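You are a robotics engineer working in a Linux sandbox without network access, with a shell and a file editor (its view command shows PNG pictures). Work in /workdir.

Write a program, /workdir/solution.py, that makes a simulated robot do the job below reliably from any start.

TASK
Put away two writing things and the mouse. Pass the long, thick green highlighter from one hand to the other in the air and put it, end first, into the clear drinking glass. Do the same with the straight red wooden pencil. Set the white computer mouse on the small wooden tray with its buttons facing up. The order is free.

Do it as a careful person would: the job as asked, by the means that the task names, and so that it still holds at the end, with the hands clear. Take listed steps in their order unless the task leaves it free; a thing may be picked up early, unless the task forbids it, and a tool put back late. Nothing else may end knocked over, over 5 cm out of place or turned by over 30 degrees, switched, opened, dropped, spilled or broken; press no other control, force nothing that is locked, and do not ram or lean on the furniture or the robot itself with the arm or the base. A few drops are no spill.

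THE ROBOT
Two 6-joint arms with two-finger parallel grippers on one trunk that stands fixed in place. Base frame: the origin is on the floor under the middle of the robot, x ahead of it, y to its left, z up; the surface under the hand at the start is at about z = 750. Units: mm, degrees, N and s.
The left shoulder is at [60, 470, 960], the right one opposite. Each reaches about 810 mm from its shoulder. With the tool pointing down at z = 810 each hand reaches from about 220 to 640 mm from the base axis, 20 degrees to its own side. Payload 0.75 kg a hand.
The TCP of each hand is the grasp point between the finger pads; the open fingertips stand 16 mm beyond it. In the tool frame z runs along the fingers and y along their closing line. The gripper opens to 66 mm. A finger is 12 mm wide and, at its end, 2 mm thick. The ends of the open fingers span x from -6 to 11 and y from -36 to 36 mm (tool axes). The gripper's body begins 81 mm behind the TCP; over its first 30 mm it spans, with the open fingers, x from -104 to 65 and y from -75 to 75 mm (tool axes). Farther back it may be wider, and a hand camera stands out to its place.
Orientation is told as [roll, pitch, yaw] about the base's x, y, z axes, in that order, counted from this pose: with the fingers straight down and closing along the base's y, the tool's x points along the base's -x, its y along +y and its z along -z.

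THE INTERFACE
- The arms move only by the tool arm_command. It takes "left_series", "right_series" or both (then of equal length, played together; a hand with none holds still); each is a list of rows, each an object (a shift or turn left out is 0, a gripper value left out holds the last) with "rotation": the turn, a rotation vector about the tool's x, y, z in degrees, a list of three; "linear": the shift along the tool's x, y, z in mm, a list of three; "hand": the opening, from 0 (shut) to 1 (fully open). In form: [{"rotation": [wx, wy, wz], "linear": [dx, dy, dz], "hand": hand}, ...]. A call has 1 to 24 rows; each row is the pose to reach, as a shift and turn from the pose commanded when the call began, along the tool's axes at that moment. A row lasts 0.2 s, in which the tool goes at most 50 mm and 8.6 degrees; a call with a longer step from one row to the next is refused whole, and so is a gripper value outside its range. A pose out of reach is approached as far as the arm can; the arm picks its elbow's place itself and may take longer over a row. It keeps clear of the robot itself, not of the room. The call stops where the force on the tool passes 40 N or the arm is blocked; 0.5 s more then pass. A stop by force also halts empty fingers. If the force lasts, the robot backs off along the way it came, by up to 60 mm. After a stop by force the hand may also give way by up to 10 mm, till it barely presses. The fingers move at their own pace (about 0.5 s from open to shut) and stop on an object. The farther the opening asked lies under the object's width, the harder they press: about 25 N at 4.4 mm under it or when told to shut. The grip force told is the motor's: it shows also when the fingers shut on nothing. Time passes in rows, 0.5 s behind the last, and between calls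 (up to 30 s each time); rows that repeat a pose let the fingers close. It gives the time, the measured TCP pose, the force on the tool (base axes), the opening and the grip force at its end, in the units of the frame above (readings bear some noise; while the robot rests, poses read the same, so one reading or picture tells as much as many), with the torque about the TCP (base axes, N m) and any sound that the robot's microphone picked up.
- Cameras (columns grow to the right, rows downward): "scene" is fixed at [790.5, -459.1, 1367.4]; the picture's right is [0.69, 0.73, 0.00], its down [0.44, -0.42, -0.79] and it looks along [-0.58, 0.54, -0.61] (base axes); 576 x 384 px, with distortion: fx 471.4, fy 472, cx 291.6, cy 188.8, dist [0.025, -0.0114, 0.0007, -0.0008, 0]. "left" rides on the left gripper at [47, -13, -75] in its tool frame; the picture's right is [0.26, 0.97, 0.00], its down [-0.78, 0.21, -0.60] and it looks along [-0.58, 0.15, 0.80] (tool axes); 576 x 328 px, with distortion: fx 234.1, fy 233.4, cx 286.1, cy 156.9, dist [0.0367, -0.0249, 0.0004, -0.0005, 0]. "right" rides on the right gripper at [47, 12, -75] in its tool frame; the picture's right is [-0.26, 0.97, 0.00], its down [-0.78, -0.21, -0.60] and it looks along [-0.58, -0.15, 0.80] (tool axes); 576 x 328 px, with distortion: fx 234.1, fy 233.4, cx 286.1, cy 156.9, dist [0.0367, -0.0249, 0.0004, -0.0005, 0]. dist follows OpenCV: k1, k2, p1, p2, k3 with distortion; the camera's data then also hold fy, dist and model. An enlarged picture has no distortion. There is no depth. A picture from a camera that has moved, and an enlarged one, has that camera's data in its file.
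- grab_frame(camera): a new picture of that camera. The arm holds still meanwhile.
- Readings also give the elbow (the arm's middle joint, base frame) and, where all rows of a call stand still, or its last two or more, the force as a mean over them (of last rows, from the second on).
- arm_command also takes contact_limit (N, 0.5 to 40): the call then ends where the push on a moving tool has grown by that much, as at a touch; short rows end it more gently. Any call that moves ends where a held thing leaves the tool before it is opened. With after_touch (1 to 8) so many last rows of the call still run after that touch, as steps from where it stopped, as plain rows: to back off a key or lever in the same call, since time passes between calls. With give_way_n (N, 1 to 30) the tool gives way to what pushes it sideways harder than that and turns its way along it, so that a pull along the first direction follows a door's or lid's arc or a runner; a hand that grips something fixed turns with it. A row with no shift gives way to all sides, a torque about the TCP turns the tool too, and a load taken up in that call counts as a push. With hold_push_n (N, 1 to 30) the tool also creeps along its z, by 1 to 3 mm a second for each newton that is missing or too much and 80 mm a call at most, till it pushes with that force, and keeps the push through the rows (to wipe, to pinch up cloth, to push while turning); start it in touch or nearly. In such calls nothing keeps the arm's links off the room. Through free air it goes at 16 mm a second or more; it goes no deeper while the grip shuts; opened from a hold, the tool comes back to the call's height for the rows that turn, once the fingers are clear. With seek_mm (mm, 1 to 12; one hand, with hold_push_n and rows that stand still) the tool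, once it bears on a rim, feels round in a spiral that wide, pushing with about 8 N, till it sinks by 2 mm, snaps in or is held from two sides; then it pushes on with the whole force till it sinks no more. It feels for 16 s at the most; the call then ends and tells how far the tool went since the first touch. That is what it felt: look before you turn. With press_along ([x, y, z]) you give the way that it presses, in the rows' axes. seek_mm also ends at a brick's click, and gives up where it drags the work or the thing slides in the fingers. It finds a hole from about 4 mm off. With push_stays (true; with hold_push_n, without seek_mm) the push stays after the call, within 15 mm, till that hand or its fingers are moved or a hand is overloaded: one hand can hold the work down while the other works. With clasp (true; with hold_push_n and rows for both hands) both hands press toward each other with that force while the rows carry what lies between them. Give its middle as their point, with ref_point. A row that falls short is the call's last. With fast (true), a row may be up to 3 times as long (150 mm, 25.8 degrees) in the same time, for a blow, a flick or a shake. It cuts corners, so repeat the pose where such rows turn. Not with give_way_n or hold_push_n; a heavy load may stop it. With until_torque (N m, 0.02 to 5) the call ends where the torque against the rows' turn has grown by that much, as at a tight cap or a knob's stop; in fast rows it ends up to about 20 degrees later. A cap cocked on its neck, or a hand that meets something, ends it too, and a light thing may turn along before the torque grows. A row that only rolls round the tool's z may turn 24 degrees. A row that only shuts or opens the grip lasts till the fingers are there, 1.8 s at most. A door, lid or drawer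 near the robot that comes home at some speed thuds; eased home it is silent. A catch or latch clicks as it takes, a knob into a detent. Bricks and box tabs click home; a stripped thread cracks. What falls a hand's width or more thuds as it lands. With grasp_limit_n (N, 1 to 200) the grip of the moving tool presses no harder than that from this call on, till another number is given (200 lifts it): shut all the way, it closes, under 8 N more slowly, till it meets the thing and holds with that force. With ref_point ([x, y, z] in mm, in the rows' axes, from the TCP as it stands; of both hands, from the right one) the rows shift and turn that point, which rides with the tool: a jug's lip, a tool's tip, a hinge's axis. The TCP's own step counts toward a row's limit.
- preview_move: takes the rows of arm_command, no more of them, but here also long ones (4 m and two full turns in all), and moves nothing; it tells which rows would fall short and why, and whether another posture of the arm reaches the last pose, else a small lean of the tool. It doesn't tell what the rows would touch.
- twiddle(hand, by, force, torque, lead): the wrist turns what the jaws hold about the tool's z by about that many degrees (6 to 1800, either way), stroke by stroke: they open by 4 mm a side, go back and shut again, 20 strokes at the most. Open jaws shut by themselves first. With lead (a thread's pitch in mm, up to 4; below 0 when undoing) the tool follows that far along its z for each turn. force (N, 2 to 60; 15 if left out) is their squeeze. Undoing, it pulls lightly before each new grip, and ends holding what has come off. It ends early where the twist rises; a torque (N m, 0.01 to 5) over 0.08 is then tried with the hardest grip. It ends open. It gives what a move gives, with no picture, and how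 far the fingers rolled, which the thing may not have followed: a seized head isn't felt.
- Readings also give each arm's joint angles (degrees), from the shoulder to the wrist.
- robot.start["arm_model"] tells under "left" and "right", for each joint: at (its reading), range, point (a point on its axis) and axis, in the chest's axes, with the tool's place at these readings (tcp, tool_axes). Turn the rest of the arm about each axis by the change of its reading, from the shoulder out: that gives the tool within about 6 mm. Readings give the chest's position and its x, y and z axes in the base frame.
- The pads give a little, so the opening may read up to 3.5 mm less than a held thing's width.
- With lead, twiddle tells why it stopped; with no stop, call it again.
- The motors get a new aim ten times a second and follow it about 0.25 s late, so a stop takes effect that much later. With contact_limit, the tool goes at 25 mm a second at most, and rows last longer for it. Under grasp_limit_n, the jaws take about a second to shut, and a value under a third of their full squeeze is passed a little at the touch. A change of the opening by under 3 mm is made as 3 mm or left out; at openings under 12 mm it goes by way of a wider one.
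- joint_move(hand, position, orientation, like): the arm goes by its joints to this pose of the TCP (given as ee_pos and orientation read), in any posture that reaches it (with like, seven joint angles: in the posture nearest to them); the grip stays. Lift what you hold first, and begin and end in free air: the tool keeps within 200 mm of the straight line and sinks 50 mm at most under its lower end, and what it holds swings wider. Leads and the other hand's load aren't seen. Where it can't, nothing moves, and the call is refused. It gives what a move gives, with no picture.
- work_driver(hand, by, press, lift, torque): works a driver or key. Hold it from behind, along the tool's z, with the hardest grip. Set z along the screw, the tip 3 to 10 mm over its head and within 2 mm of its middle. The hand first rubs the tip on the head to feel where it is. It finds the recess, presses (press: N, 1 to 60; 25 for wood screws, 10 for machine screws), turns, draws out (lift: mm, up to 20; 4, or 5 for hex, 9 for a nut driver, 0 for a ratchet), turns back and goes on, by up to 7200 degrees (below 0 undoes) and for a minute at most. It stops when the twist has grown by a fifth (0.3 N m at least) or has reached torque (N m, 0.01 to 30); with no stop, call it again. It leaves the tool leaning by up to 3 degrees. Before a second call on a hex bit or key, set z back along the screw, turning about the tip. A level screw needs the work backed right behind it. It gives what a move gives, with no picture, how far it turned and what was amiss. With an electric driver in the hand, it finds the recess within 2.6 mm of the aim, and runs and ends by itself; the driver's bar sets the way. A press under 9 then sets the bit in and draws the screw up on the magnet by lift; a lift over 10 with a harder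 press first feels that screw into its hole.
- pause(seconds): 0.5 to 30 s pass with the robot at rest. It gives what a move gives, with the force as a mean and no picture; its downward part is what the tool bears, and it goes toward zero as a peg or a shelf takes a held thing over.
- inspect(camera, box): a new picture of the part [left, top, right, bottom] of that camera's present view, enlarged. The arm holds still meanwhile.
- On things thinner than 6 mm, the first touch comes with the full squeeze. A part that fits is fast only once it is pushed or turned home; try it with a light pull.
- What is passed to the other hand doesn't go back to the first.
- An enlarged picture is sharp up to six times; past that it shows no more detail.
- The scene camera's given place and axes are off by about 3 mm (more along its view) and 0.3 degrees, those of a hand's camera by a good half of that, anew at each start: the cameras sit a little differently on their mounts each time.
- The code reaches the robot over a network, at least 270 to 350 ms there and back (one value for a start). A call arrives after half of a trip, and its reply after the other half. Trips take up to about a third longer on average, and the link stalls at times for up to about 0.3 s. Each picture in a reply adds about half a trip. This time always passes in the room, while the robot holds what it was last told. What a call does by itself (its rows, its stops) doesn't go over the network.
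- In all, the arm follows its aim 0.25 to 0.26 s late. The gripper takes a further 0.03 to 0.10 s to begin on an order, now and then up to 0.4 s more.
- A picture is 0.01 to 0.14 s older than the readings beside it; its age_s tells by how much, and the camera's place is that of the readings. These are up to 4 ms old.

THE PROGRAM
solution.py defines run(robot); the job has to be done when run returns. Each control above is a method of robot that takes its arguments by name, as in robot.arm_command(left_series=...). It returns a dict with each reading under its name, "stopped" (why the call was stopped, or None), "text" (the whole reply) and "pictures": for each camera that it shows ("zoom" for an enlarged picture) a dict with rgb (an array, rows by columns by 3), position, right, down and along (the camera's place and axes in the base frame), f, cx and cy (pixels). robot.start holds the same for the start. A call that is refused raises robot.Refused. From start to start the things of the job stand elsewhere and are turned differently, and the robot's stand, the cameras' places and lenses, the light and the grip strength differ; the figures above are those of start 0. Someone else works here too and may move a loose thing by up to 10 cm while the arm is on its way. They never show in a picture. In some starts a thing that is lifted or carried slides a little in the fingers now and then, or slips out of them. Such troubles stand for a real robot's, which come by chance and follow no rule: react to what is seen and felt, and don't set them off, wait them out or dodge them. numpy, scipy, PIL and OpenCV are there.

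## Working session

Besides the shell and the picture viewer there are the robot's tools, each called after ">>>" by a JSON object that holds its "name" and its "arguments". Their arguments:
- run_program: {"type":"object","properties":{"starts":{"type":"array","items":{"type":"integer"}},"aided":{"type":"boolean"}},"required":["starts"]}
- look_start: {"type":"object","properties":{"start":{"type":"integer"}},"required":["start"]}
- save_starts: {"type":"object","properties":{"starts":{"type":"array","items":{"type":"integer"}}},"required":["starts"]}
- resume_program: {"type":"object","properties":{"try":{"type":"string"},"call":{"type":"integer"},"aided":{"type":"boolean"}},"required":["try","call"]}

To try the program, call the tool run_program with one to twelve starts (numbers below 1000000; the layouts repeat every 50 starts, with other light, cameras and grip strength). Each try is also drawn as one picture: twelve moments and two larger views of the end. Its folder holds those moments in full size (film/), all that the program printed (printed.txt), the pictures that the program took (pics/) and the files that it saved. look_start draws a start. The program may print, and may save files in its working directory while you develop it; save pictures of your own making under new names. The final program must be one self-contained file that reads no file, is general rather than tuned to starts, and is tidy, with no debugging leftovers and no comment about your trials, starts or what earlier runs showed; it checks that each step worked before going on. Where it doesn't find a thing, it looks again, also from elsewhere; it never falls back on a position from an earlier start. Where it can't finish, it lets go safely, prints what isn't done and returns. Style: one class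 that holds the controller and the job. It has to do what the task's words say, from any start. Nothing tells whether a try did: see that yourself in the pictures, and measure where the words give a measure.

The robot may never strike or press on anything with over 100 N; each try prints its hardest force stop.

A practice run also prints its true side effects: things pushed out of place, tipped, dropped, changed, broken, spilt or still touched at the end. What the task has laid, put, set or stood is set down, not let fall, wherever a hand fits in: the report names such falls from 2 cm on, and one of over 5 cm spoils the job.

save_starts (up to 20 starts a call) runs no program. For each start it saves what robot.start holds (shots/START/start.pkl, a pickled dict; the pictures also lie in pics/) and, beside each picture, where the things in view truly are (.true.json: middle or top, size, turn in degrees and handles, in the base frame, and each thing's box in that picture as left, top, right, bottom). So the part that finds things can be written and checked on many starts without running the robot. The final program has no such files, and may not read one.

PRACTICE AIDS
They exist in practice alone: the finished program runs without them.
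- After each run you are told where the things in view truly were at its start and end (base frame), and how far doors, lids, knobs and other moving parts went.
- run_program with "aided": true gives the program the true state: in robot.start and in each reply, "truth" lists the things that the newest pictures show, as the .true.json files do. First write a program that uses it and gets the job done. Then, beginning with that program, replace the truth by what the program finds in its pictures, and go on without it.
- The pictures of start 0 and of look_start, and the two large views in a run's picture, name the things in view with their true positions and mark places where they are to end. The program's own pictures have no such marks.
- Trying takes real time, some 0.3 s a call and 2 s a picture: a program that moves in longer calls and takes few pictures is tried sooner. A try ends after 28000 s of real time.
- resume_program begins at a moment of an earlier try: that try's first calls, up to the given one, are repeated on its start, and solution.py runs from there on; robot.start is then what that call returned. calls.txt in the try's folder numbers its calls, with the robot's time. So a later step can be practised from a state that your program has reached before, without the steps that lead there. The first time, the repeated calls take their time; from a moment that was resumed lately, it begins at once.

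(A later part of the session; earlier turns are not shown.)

View /workdir/runs/051_start47/film.png

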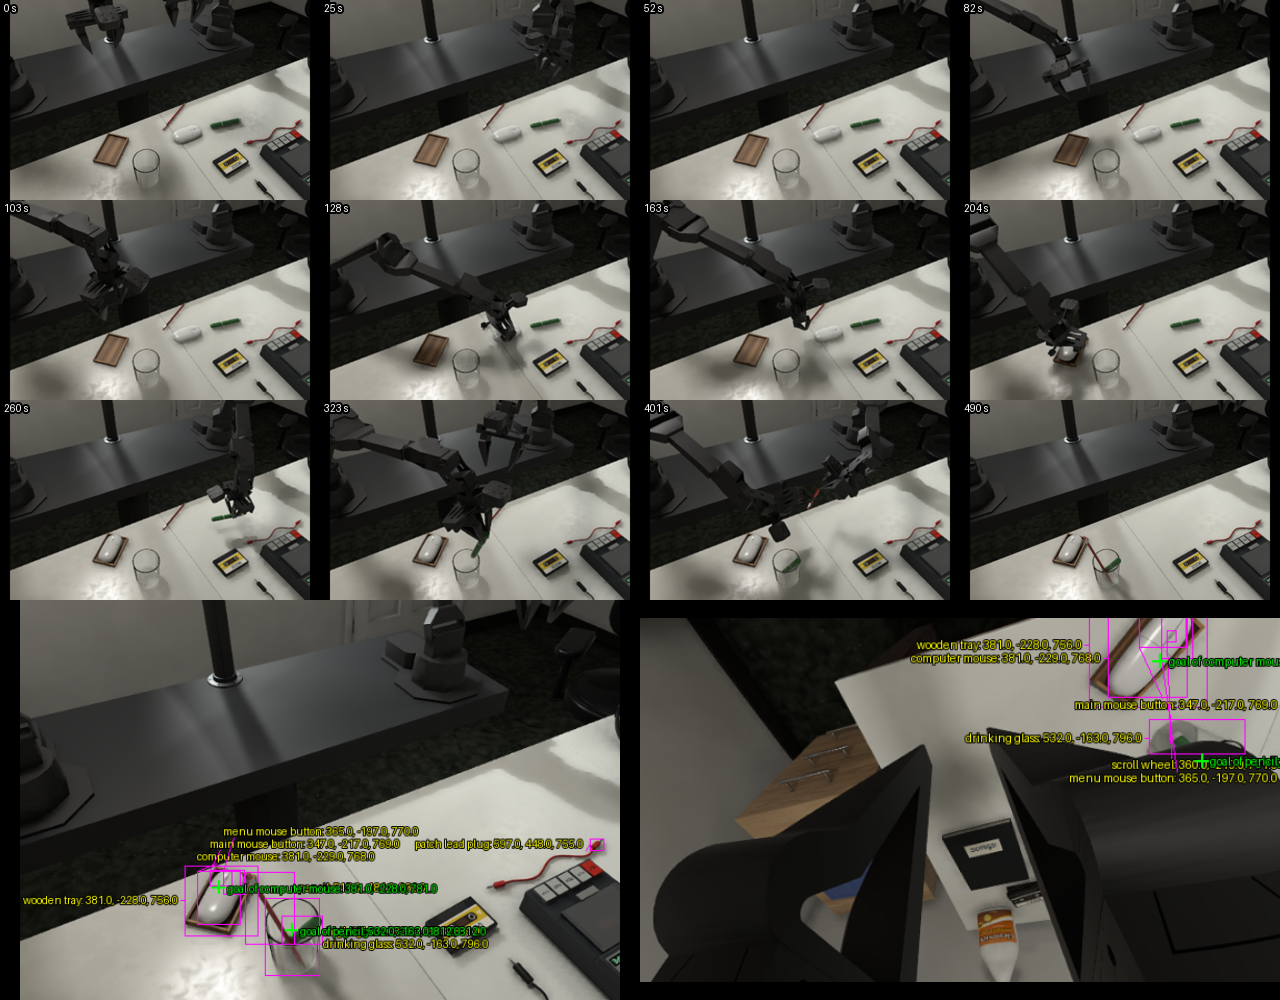

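View /workdir/runs/051_start48/film.png

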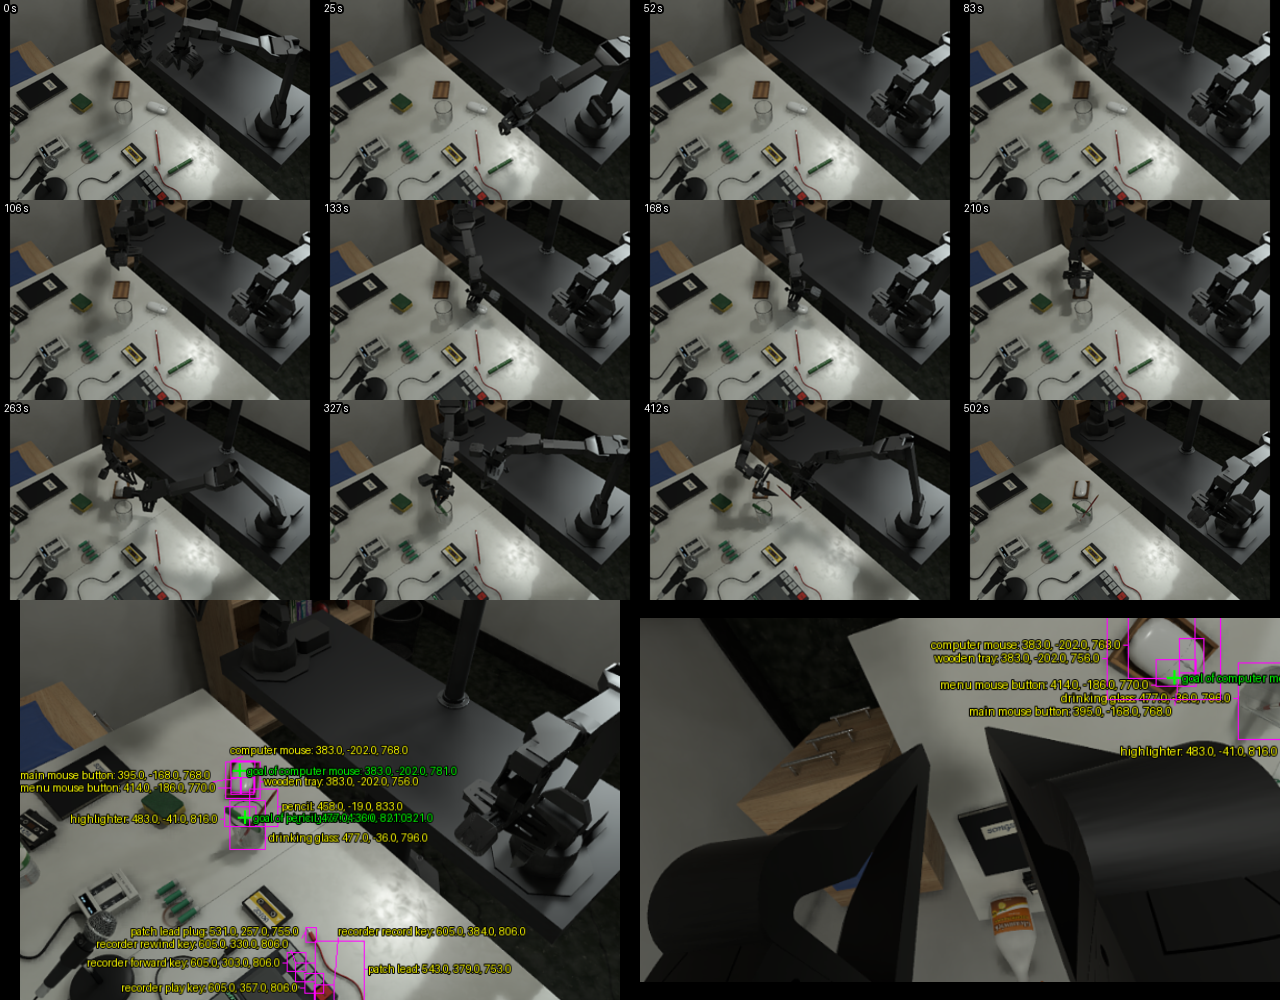

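```bash
cd /workdir && ls runs/051_start40/film; for s in 40 41 42 43 44 45 46 47 48 49; do ls runs/051_start$s/pics/*zoom.png | tail -1; done; for s in 42 46; do ls runs/051_start$s/pics | grep scene.png | tr '\n' ' '; echo; done
```

```text
00_0s.png
01_25s.png
02_52s.png
03_75s.png
04_99s.png
05_124s.png
06_162s.png
07_202s.png
08_253s.png
09_302s.png
10_376s.png
11_456s.png
runs/051_start40/pics/268_zoom.png
runs/051_start41/pics/271_zoom.png
runs/051_start42/pics/274_zoom.png
runs/051_start43/pics/265_zoom.png
runs/051_start44/pics/274_zoom.png
runs/051_start45/pics/277_zoom.png
runs/051_start46/pics/273_zoom.png
runs/051_start47/pics/297_zoom.png
runs/051_start48/pics/292_zoom.png
runs/051_start49/pics/273_zoom.png
000_scene.png 003_scene.png 057_scene.png 202_scene.png 
000_scene.png 003_scene.png 057_scene.png 083_scene.png 115_scene.png 
```

```bash
cd /workdir && python3 - <<'E'
import cv2,glob,numpy as np
tiles=[]
for s in range(40,50):
    z=sorted(glob.glob(f'runs/051_start{s}/pics/*zoom.png'))
    # the last look-over takes close-ups of the glass and the tray
    a=[cv2.resize(cv2.imread(f),(256,256)) for f in z[-3:]]
    last=cv2.resize(cv2.imread(sorted(glob.glob(f'runs/051_start{s}/film/*.png'))[-1]),(384,256))
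    t=np.hstack([last,a[-1]]); cv2.putText(t,str(s),(4,20),0,0.7,(0,255,255),2); tiles.append(t)
cv2.imwrite('/tmp/ends.png',np.vstack([np.hstack(tiles[i:i+2]) for i in range(0,10,2)]))
p=lambda s,n: cv2.imread(f'runs/051_start{s}/pics/{n}_scene.png')
cv2.imwrite('/tmp/moved.png',np.vstack([np.hstack([p(42,'057'),p(42,'202')]),np.hstack([p(46,'057'),p(46,'115')])]))
E
md5sum solution.py dev/final_050.py
```

```text
6fbc1c78215421aa96c4331267b6f225  solution.py
6fbc1c78215421aa96c4331267b6f225  dev/final_050.py
```

View /tmp/ends.png

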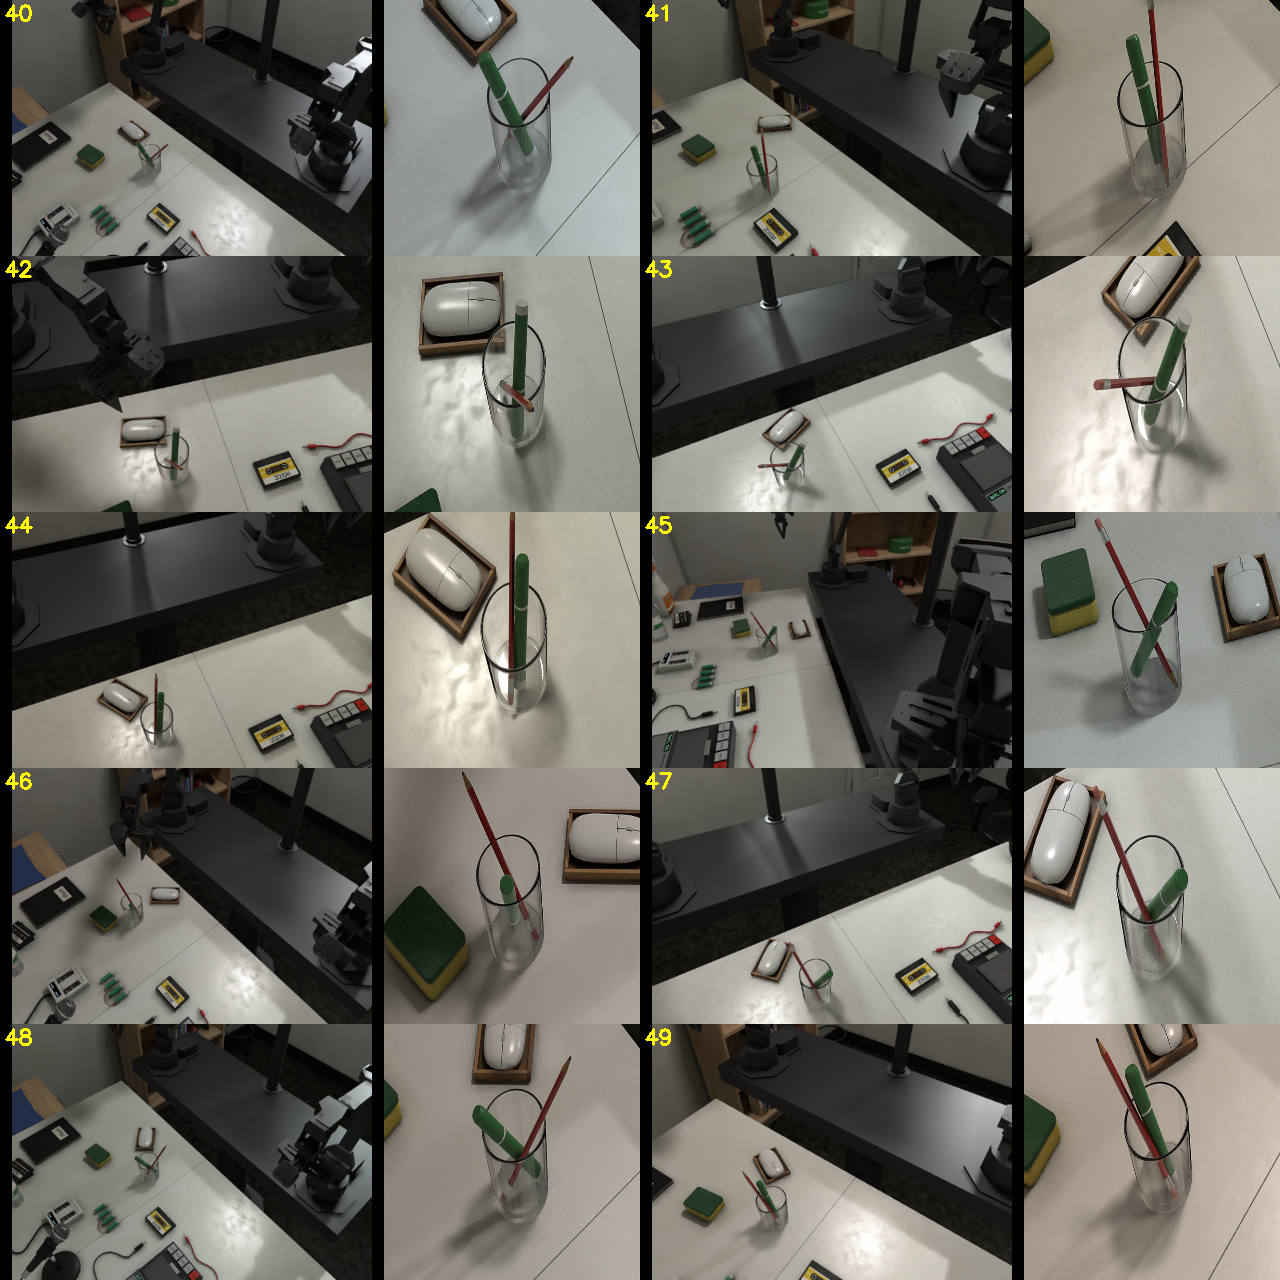

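View /tmp/moved.png

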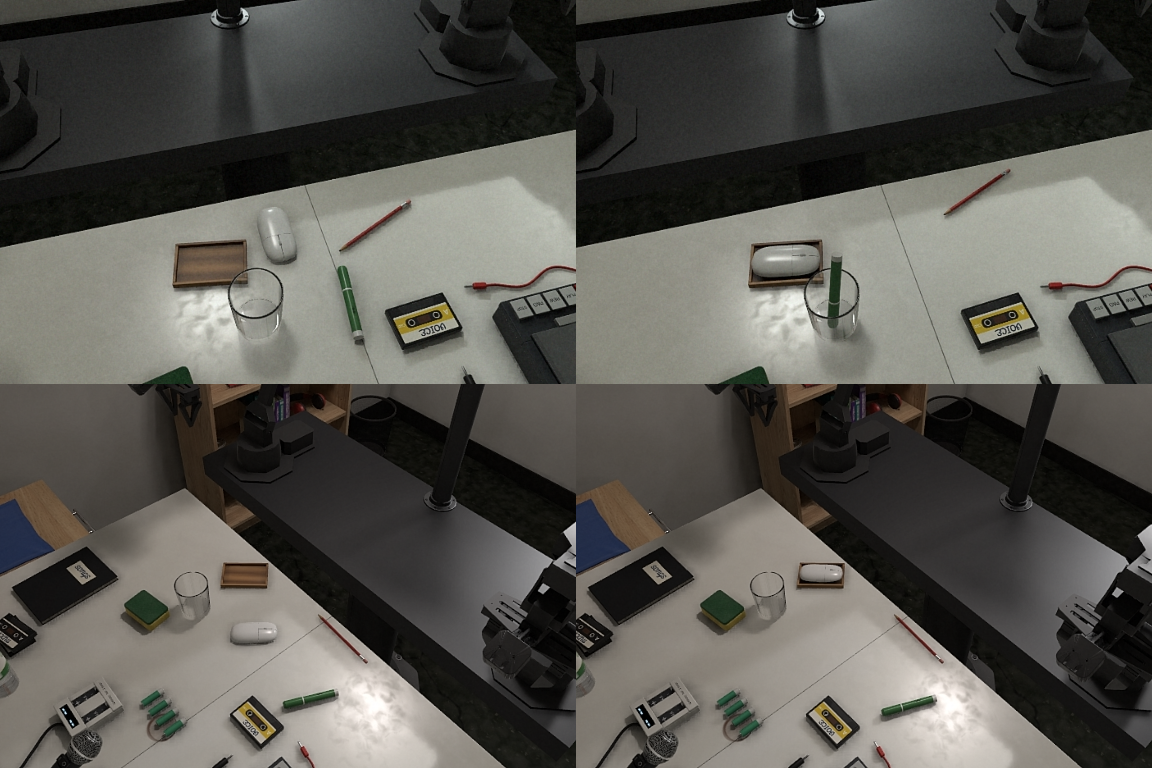

